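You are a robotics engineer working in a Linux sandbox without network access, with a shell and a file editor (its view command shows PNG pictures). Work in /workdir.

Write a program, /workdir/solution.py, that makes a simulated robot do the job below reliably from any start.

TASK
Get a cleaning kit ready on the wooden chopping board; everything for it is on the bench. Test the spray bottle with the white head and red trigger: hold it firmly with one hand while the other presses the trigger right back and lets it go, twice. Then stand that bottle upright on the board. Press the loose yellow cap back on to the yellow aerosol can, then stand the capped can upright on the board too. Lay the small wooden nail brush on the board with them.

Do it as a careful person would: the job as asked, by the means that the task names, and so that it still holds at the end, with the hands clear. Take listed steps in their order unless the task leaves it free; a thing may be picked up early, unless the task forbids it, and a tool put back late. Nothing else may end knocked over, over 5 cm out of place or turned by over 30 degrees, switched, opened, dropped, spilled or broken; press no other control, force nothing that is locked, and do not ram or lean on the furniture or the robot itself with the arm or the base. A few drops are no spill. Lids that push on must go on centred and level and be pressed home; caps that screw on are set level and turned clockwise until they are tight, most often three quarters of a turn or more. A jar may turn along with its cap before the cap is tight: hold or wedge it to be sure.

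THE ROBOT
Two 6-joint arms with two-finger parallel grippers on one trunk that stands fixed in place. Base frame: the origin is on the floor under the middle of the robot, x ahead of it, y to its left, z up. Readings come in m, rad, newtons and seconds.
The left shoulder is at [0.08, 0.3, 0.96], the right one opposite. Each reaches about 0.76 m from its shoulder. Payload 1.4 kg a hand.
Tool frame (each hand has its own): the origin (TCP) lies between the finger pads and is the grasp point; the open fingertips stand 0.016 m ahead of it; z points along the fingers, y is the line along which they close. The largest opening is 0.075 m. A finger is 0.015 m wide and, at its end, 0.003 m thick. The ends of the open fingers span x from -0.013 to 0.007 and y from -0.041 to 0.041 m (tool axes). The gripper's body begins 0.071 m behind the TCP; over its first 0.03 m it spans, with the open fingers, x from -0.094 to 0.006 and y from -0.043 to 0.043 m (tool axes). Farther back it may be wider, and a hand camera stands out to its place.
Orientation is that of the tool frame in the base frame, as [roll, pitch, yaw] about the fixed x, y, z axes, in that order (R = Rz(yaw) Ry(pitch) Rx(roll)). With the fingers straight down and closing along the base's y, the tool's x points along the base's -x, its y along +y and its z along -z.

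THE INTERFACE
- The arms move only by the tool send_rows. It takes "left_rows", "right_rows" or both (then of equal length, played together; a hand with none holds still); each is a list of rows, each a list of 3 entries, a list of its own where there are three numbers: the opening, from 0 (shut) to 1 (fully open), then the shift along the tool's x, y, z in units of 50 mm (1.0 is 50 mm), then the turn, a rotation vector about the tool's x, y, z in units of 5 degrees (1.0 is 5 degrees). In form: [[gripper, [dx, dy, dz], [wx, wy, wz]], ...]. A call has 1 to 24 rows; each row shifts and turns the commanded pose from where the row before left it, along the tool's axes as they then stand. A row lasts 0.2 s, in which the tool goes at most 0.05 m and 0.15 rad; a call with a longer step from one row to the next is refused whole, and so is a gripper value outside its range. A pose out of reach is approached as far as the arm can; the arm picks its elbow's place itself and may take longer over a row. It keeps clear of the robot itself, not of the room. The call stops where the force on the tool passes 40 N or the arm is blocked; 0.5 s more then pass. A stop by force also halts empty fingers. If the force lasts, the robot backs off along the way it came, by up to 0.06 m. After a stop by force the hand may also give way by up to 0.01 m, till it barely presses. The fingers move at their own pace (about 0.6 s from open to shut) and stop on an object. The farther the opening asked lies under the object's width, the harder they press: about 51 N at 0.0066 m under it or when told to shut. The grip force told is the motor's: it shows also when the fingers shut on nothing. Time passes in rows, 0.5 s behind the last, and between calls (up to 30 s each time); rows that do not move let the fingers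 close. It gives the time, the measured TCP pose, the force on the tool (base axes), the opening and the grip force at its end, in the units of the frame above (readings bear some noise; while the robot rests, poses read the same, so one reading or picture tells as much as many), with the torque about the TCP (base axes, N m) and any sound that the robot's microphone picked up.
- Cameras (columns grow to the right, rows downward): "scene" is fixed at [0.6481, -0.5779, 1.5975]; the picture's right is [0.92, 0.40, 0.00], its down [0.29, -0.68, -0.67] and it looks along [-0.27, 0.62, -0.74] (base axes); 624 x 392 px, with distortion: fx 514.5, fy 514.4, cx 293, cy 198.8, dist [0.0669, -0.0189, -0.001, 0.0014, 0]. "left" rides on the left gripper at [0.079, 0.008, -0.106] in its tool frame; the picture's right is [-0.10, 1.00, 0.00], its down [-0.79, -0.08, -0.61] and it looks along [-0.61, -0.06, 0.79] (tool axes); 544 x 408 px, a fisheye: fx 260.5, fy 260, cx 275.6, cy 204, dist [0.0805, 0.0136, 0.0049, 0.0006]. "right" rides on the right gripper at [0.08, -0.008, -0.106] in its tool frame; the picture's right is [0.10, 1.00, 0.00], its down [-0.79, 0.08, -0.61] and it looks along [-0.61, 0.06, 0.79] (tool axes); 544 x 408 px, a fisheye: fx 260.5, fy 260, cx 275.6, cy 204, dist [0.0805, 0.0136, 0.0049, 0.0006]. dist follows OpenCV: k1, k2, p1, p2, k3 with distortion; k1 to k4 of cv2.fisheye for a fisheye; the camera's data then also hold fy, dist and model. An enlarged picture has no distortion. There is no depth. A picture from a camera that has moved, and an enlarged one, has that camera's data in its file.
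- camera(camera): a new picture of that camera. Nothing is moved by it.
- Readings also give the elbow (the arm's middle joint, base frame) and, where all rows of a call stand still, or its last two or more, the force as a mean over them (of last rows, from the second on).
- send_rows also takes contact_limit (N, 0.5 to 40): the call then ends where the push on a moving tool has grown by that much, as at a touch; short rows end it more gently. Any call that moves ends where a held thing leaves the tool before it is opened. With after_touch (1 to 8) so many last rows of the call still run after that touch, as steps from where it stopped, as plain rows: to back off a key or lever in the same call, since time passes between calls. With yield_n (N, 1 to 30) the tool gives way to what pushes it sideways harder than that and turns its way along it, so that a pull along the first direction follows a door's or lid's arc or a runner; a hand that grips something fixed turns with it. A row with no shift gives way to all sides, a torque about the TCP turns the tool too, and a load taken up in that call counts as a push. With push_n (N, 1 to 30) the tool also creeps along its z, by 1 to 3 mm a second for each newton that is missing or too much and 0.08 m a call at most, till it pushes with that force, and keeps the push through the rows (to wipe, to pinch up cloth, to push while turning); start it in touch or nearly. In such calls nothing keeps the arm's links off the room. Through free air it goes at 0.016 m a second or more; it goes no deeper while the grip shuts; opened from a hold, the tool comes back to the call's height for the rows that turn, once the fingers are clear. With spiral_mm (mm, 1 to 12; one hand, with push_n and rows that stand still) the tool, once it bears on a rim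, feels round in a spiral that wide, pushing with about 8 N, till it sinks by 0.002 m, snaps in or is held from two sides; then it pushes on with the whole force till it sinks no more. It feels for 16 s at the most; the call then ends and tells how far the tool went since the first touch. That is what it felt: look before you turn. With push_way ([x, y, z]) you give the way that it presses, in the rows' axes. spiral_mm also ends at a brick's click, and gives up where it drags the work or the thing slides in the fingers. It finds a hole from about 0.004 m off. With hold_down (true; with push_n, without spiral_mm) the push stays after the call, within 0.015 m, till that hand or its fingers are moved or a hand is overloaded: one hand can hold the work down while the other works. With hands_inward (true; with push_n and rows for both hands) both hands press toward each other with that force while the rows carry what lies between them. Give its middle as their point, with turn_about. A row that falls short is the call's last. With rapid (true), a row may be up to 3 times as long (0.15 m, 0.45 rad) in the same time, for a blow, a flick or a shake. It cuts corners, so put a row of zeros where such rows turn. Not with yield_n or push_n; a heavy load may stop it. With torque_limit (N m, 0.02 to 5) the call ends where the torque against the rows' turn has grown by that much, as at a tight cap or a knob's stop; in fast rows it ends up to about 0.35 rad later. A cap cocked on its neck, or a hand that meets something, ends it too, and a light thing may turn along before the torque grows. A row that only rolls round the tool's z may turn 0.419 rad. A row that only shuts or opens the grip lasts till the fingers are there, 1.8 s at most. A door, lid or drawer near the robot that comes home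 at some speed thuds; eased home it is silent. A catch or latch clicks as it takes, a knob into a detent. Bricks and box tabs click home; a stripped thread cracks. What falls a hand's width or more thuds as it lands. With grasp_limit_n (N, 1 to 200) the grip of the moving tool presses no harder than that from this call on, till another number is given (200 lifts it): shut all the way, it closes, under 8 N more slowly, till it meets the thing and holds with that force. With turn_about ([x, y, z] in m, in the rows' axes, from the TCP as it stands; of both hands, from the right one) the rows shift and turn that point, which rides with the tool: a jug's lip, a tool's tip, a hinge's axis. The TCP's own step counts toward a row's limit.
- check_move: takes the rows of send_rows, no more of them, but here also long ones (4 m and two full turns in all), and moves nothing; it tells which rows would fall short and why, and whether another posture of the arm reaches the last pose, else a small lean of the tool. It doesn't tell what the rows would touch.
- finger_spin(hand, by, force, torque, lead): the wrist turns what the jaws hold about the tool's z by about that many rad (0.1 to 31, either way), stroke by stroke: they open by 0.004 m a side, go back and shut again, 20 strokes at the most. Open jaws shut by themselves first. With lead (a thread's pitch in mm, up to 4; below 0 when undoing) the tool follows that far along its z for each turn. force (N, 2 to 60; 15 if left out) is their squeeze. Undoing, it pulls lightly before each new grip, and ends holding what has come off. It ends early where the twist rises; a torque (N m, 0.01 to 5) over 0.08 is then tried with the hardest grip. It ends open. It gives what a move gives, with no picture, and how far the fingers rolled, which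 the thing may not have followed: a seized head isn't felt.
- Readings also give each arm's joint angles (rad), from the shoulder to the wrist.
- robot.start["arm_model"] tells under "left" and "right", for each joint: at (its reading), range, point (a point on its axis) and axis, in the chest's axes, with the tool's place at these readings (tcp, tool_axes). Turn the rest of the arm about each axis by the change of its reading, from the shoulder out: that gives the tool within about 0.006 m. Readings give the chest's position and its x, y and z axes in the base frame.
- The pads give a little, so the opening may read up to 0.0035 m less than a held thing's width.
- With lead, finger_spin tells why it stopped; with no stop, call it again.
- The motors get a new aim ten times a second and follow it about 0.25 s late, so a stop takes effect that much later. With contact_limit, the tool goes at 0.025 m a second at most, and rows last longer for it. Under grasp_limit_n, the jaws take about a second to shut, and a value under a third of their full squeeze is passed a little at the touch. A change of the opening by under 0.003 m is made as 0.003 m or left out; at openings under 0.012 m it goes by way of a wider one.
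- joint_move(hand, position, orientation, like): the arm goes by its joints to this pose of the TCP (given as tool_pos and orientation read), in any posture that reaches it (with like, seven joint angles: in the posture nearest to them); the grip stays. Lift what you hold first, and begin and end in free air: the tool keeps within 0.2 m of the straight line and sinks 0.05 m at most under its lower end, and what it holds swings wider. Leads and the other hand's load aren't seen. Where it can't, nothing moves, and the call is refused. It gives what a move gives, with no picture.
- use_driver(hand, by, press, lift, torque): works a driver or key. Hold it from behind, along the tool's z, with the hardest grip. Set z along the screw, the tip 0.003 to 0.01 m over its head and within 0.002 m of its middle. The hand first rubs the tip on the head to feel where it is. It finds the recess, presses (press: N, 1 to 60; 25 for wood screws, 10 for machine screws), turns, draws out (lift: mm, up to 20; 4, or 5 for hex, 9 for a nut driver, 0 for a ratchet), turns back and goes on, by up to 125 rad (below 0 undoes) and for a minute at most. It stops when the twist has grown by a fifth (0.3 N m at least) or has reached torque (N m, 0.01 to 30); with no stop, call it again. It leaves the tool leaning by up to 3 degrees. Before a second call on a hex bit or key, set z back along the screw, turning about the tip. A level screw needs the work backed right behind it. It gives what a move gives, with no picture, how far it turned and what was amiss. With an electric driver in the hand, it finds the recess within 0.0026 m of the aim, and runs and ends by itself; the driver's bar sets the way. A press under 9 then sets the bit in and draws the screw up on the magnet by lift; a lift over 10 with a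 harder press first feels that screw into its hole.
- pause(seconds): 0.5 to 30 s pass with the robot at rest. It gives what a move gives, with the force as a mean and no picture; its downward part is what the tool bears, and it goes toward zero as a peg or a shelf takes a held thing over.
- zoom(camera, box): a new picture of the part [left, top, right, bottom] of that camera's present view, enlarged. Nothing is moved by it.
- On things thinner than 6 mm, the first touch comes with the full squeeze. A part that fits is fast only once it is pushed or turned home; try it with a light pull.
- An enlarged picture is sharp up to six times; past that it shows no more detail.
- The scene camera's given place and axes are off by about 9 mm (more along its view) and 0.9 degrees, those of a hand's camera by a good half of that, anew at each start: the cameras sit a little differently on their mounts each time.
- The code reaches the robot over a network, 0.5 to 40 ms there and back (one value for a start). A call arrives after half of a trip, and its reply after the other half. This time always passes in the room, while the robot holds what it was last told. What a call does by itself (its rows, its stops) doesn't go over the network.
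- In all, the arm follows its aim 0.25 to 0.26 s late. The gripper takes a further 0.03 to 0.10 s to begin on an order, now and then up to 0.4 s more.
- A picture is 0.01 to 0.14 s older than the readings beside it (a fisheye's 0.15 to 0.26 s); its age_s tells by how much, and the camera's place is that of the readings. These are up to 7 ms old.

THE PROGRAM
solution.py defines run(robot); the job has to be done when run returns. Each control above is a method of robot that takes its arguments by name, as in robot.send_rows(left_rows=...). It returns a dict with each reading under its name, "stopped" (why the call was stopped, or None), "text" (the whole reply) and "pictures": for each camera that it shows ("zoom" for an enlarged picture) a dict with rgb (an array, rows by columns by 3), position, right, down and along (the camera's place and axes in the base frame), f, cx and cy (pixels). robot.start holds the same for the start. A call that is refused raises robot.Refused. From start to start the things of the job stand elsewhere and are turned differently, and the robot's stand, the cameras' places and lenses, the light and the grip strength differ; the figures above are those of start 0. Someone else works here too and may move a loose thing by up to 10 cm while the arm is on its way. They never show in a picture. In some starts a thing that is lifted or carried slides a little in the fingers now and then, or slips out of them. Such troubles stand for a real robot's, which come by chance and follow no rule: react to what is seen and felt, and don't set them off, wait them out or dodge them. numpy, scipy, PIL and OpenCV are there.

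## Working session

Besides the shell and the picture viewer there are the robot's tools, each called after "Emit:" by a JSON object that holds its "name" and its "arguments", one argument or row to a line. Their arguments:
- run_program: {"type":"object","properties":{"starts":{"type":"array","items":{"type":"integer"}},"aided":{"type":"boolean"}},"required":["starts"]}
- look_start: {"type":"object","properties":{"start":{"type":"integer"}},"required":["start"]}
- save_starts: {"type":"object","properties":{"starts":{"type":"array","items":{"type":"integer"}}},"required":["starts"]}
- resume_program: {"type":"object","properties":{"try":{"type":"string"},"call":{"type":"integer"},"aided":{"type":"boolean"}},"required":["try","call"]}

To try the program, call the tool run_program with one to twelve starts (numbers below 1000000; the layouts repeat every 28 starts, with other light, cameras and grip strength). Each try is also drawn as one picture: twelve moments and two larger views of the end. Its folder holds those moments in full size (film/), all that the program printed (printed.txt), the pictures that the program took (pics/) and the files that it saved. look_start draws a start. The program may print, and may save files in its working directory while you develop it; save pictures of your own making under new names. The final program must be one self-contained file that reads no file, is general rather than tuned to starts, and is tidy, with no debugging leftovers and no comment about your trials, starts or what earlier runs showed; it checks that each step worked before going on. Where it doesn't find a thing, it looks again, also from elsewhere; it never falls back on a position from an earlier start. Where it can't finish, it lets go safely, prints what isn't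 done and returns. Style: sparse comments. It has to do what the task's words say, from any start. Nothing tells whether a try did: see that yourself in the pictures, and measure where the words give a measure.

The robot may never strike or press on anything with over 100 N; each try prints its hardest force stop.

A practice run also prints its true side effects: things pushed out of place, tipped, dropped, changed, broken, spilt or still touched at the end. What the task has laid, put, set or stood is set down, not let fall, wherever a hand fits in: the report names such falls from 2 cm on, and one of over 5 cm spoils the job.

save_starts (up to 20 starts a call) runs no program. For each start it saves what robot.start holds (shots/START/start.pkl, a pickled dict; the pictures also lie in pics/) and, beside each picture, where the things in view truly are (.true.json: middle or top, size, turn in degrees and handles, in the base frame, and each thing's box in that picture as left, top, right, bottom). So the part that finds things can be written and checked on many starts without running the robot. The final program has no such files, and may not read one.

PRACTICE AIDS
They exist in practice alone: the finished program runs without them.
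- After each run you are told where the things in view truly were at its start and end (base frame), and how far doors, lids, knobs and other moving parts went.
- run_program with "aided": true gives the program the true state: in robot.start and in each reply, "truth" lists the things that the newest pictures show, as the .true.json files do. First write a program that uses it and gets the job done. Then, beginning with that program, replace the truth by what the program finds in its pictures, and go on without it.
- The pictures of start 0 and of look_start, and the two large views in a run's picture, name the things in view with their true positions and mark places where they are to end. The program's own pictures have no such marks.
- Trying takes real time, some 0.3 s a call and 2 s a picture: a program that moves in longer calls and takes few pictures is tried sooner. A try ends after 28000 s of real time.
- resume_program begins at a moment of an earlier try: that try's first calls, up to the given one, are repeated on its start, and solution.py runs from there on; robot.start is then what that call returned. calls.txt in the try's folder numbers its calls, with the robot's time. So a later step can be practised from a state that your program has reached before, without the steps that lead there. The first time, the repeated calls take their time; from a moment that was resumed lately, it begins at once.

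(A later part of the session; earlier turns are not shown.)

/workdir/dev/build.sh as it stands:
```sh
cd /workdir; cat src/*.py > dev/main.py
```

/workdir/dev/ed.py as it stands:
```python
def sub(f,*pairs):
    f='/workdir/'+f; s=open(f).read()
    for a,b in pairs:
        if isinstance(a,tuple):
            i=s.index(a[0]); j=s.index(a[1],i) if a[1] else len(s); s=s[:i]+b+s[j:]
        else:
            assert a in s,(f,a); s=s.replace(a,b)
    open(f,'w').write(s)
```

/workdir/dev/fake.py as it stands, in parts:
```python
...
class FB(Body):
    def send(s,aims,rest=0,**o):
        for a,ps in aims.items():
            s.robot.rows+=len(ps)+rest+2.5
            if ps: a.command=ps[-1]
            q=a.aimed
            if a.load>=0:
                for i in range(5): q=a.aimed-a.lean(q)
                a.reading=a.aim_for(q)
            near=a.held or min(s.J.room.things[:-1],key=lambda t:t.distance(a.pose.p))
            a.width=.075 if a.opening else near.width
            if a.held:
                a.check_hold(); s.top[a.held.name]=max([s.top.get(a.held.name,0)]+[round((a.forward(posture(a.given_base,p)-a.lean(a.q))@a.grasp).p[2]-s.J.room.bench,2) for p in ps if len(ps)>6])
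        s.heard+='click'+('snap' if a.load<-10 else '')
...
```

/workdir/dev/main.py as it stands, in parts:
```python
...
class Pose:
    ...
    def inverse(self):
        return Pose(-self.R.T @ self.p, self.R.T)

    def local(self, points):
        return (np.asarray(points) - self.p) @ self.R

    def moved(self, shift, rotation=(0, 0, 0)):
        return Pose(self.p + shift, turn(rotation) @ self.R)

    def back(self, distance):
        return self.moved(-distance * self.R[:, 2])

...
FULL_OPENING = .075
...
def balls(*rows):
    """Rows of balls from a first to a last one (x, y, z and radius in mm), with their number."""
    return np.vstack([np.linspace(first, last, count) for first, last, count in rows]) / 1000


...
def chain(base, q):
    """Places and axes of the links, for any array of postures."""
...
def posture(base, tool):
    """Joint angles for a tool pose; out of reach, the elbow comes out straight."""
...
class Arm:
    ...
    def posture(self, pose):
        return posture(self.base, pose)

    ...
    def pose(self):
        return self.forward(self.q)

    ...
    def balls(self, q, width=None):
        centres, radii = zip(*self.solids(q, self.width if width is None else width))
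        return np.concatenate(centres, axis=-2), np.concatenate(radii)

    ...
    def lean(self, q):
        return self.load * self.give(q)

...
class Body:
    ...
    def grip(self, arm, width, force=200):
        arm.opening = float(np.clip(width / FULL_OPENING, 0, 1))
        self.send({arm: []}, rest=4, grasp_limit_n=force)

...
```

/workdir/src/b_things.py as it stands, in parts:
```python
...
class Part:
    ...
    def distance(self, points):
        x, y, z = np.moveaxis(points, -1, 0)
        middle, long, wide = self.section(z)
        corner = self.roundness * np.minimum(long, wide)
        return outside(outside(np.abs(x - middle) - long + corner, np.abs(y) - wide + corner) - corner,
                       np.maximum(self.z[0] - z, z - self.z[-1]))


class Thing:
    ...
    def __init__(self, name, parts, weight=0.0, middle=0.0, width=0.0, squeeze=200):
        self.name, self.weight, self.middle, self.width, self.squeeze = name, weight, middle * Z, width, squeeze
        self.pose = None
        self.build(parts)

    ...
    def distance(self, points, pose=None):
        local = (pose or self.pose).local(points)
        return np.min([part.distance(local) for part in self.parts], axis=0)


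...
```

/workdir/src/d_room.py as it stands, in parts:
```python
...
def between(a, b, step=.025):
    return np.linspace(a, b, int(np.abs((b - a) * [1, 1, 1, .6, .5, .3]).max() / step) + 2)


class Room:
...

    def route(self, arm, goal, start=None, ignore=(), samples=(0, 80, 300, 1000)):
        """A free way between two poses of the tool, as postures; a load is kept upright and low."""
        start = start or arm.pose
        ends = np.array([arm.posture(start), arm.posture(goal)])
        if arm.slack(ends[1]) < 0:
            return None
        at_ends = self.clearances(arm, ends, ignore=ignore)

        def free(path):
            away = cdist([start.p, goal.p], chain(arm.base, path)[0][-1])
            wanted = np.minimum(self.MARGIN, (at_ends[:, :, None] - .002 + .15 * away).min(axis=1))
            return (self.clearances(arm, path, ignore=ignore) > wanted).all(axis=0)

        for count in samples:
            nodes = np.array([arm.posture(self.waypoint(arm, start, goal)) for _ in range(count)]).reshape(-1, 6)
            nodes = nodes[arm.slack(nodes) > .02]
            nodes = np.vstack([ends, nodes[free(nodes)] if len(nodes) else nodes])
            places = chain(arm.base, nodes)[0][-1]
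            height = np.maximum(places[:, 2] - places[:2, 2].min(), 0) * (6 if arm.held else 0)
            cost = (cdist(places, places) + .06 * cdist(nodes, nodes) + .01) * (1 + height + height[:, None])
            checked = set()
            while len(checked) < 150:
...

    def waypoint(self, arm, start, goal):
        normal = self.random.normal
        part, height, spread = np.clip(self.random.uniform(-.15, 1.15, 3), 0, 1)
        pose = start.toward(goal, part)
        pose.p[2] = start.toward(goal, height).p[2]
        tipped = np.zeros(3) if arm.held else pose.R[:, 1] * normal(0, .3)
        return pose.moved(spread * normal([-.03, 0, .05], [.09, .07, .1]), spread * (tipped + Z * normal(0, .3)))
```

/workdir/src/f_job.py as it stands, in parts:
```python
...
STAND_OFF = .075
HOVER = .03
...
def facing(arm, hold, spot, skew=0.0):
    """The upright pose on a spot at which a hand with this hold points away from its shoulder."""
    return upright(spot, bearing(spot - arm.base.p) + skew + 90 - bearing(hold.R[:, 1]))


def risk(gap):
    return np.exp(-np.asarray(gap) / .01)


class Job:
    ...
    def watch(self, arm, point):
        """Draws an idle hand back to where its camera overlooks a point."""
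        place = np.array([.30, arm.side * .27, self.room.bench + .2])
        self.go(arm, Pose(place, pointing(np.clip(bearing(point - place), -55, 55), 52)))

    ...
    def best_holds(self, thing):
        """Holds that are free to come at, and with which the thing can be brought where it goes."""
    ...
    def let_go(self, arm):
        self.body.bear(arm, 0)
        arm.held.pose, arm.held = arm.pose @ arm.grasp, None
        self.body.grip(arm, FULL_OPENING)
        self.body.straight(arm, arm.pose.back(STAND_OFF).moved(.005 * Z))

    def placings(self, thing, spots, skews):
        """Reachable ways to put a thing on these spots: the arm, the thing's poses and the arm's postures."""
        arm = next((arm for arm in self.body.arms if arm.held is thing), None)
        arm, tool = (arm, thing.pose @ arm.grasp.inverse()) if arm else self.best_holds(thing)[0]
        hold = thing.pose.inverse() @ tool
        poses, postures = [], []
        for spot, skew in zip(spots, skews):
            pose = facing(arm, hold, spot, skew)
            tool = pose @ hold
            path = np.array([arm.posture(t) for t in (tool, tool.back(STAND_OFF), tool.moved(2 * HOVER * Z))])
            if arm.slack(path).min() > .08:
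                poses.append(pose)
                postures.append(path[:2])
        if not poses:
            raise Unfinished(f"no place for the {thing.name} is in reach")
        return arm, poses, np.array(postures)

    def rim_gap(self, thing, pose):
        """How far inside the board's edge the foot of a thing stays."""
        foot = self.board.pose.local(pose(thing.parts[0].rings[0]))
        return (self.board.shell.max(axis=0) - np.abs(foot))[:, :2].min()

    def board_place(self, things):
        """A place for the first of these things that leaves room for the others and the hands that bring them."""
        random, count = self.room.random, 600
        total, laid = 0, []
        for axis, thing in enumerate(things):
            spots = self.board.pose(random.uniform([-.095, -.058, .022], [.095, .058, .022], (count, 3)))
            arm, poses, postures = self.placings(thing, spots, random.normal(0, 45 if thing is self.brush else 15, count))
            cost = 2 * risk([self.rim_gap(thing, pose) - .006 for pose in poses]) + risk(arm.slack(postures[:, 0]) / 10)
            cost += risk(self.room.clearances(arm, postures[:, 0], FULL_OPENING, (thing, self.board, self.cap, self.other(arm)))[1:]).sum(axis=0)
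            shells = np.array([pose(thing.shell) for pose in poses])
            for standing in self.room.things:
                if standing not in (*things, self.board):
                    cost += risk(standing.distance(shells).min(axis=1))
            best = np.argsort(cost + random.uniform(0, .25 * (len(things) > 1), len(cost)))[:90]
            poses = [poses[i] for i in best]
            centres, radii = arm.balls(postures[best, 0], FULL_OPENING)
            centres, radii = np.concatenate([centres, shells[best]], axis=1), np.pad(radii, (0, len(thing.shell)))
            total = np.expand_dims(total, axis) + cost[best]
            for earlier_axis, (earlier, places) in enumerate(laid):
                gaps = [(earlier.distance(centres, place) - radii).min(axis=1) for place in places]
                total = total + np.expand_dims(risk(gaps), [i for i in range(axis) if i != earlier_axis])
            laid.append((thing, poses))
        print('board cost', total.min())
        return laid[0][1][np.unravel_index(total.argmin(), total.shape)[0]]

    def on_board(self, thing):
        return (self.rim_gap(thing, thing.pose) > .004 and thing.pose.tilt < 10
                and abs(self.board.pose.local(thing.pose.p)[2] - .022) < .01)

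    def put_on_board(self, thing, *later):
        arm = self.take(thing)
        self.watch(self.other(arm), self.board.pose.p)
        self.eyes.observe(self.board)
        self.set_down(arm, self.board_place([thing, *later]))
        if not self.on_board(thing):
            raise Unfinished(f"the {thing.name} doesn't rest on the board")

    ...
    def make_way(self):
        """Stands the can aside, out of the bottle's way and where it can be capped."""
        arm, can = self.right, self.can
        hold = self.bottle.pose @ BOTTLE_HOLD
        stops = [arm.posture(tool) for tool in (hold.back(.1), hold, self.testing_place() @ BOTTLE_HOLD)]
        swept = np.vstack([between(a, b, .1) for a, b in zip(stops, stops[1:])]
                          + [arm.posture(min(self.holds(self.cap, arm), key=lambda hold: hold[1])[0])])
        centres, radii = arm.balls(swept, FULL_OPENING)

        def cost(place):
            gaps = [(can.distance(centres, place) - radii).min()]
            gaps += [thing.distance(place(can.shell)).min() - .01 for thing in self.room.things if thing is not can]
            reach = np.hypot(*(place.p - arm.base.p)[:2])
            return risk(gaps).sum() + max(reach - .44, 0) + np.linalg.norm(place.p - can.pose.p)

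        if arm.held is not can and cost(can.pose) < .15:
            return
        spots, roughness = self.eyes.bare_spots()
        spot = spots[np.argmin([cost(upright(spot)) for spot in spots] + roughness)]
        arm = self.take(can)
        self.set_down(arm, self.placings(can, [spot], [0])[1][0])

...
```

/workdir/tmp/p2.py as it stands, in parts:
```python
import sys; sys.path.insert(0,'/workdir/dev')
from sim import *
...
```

```bash
cd /workdir && python - <<'E'
import sys; sys.path.insert(0,'/workdir/dev')
from ed import sub
sub('src/d_room.py',(('        for count in samples:','    def waypoint'),'''        def search(nodes, stride):
            places = chain(arm.base, nodes)[0][-1]
            height = np.maximum(places[:, 2] - places[[0, -1], 2].min(), 0) * (6 if arm.held else 0)
            length = cdist(places, places) + .06 * cdist(nodes, nodes) + .005
            cost, checked = length * (1 + length / stride) * (1 + height + height[:, None]), set()
            while len(checked) < 200:
                after = dijkstra(cost, indices=len(nodes) - 1, return_predecessors=True)[1]
                if after[0] < 0:
                    break
                way = [0]
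                while after[way[-1]] >= 0:
                    way.append(after[way[-1]])
                for a, b in set(zip(way, way[1:])) - checked:
                    checked.add((a, b))
                    if not free(between(nodes[a], nodes[b])).all():
                        cost[a, b] = cost[b, a] = 0
                if cost[way[:-1], way[1:]].all():
                    return nodes[way]
            return None

        for count in (0, 150, 400, 900):
            nodes = np.array([ends[0], *(arm.posture(self.waypoint(arm, start, goal)) for _ in range(count)), ends[1]])
            usable = (arm.slack(nodes) > .02) & free(nodes)
            usable[[0, -1]] = True
            way = search(nodes[usable], .05)
            if way is not None:
                way = search(way, np.inf)
                return np.vstack([between(a, b) for a, b in zip(way, way[1:])])
        return None

'''),(', samples=(0, 80, 300, 1000)',''))
sub('src/f_job.py',(('    def placings','    def rim_gap'),'''    def placing_costs(self, thing, arm, hold, options, ignore):
        """For places on the board (x, y and the hand's skew): the thing's poses, their costs, and the room taken."""
        poses = [facing(arm, hold, self.board.pose([x, y, .022]), skew) for x, y, skew in options]
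        down, away, above = (np.array([arm.posture(step(pose @ hold)) for pose in poses]) for step in
                             (lambda tool: tool, lambda tool: tool.back(STAND_OFF), lambda tool: tool.moved(HOVER * Z)))
        slack = arm.slack(np.array([down, away, above])).min(axis=0)
        cost = risk(np.maximum(slack - .05, -.1) / 4) + risk([2 * self.rim_gap(thing, pose) - .016 for pose in poses])
        centres, radii = arm.balls(np.stack([down, away, above], axis=1), thing.opening)
        centres = np.concatenate([centres.reshape(len(poses), -1, 3), [pose(thing.shell) for pose in poses]], axis=1)
        radii = np.pad(np.tile(radii, 3), (0, len(thing.shell)))
        for standing in self.room.things:
            if standing not in (*ignore, self.board):
                cost += risk((standing.distance(centres) - radii).min(axis=1))
        return poses, cost + (options[:, 2] / 200) ** 2, centres, radii

'''),(('    def board_place','    def on_board'),'''    def board_place(self, arm, later):
        """A place for the held thing that leaves room for later ones and the hands that bring them."""
        jobs = [(arm.held, arm, arm.grasp.inverse())]
        for thing in later:
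            hand, tool = self.best_holds(thing)[0]
            jobs.append((thing, hand, thing.pose.inverse() @ tool))
        best = np.zeros((len(jobs), 3))
        for spread, count in ((1, 100), (.4, 50), (.15, 40)):
            options = best[:, None] + spread * self.room.random.uniform(-1, 1, (len(jobs), count, 3)) * [.095, .055, 45]
            options[:, 0] = best
            total, laid = 0, []
            for axis, (thing, hand, hold) in enumerate(jobs):
                poses, cost, centres, radii = self.placing_costs(thing, hand, hold, options[axis], [arm.held, *later])
                total = np.expand_dims(total, axis) + cost
                for earlier_axis, (earlier, places) in enumerate(laid):
                    gaps = [(earlier.distance(centres, place) - radii).min(axis=1) for place in places]
                    total = total + np.expand_dims(risk(gaps), [i for i in range(axis) if i != earlier_axis])
                laid.append((thing, poses))
            choice = np.unravel_index(total.argmin(), total.shape)
            best = options[range(len(jobs)), choice]
        print('board cost', total.min())
        return laid[0][1][choice[0]]

'''),("self.board_place([thing, *later])","self.board_place(arm, later)"),("self.placings(can, [spot], [0])[1][0]","facing(arm, arm.grasp.inverse(), spot)"),
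('''        arm.held.pose, arm.held = arm.pose @ arm.grasp, None
        self.body.grip(arm, FULL_OPENING)''','''        thing, arm.held = arm.held, None
        self.body.grip(arm, thing.opening)'''),
("[.30, arm.side * .27, self.room.bench + .2]","[.32, arm.side * .28, self.room.bench + .2]"))
sub('src/b_things.py',("        self.pose = None\n","        self.opening, self.pose = min(width + .02, FULL_OPENING), None\n"),
("        return np.min([part.distance(local) for part in self.parts], axis=0)","""        distance = np.linalg.norm(local - np.clip(local, self.shell.min(axis=0), self.shell.max(axis=0)), axis=-1)
        near = distance < .05
        distance[near] = np.min([part.distance(local[near]) for part in self.parts], axis=0)
        return distance"""))
sub('dev/fake.py',("t.distance(a.pose.p)","t.distance(a.pose.p[None])[0]"),("for i in range(5): q=a.aimed-a.lean(q)","for i in range(15): q=a.aimed-a.lean(q)"))
E
sh dev/build.sh; python dev/fake.py | cut -c1-170
```

```text
0 ok ['0.29', '0.34', '0.11'] ['52'] [26, 18, 21] [0.06, 0.05, 0.25, 0.07] 179 s 6.9
1 ok ['0.42', '0.25', '0.13'] ['52'] [20, 21, 21] [0.12, 0.05, 0.25, 0.05] 180 s 7.2
2 ok ['0.52', '0.63', '0.30'] ['58'] [31, 18, 15] [0.07, 0.06, 0.25, 0.05] 178 s 6.2
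3 ok ['0.43', '0.32', '0.09'] ['49'] [23, 27, 21] [0.09, 0.05, 0.25, 0.05] 178 s 6.6
4 ok ['0.39', '0.20', '0.07'] ['55'] [16, 20, 23] [0.08, 0.05, 0.25, 0.05] 178 s 6.7
5 ok ['0.34', '0.21', '0.02'] ['55'] [20, 19, 37] [0.07, 0.05, 0.25, 0.1] 186 s 9.2
6 ok ['0.38', '0.19', '0.03'] ['52'] [19, 20, 34] [0.09, 0.05, 0.25, 0.05] 181 s 6.5
7 ok ['0.44', '0.34', '0.14'] ['52'] [19, 21, 21] [0.08, 0.05, 0.25, 0.05] 180 s 7.2
8 ok ['0.39', '0.17', '0.07'] ['52'] [15, 23, 28] [0.09, 0.05, 0.25, 0.05] 178 s 7.0
9 ok ['0.45', '0.27', '0.20'] ['55'] [20, 21, 24] [0.08, 0.05, 0.25, 0.05] 177 s 7.1
10 ok ['0.42', '0.32', '0.08'] ['58'] [19, 17, 26] [0.08, 0.06, 0.25, 0.05] 175 s 6.5
    [0.638 0.224 0.923] [ 0.54  -0.023  0.935] 0.2531076603381563 [[39.0, 19.0, 49.0, 22.0, 411.0, 341.0], [52.0, 39.0, 50.0, 30.0, 208.0, 348.0]]
11 lay the nail brush on the board: the left arm finds no free way [('<lambda>', 771), ('put_on_board', 924), ('set_down', 860)] ['0.41', '0.19', '0.07'] ['55'] [22, 21, 
12 ok ['0.32', '0.16', '0.06'] ['55'] [20, 21, 26] [0.08, 0.05, 0.25, 0.05] 174 s 6.9
    [ 0.564 -0.252  0.932] [ 0.545 -0.382  1.142] -0.20982899213982692 [[38.0, 253.0, 40.0, 548.0, 263.0, 431.0, 265.0], [85.0, 393.0, -4.0, 717.0, 442.0, 482.0, 228.0]]
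13 press the cap on to the can: the right arm finds no free way [('cap_can', 1003)] ['0.37'] [] [16, -456, -108] [0.05, 0.05, 0.0] 92 s 4.7
14 ok ['0.40', '0.26', '0.15'] ['58'] [17, 23, 21] [0.08, 0.05, 0.25, 0.05] 176 s 6.3
15 ok ['0.48', '0.46', '0.29'] ['55'] [17, 17, 19] [0.08, 0.06, 0.25, 0.05] 184 s 6.2
16 ok ['0.34', '0.22', '0.05'] ['58'] [18, 20, 28] [0.07, 0.06, 0.25, 0.05] 176 s 6.4
17 ok ['0.53', '0.31', '0.24'] ['49'] [15, 16, 18] [0.07, 0.06, 0.25, 0.05] 181 s 6.3
18 ok ['0.95', '0.61', '0.48'] ['49'] [22, 23, 15] [0.08, 0.06, 0.25, 0.05] 178 s 5.7
19 ok ['0.41', '0.20', '0.08'] ['55'] [14, 24, 25] [0.1, 0.05, 0.25, 0.05] 181 s 5.9
20 ok ['0.41', '0.32', '0.13'] ['52'] [20, 22, 19] [0.08, 0.06, 0.25, 0.05] 182 s 5.9
21 ok ['0.39', '0.28', '0.11'] ['49'] [24, 19, 24] [0.06, 0.05, 0.25, 0.07] 180 s 5.6
22 ok ['0.46', '0.39', '0.11'] ['52'] [22, 19, 22] [0.07, 0.05, 0.25, 0.05] 178 s 6.2
23 ok ['0.50', '0.37', '0.19'] ['55'] [26, 19, 19] [0.05, 0.06, 0.25, 0.05] 178 s 5.7
24 ok ['0.37', '0.21', '0.07'] ['49'] [22, 19, 31] [0.06, 0.05, 0.25, 0.05] 184 s 5.6
25 ok ['0.39', '0.26', '0.07'] ['55'] [18, 23, 22] [0.08, 0.06, 0.25, 0.05] 183 s 6.3
26 ok ['0.41', '0.33', '0.06'] ['46'] [19, 17, 25] [0.07, 0.06, 0.25, 0.05] 181 s 6.4
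27 ok ['0.38', '0.28', '0.10'] ['58'] [17, 24, 21] [0.12, 0.06, 0.25, 0.05] 181 s 7.5
```

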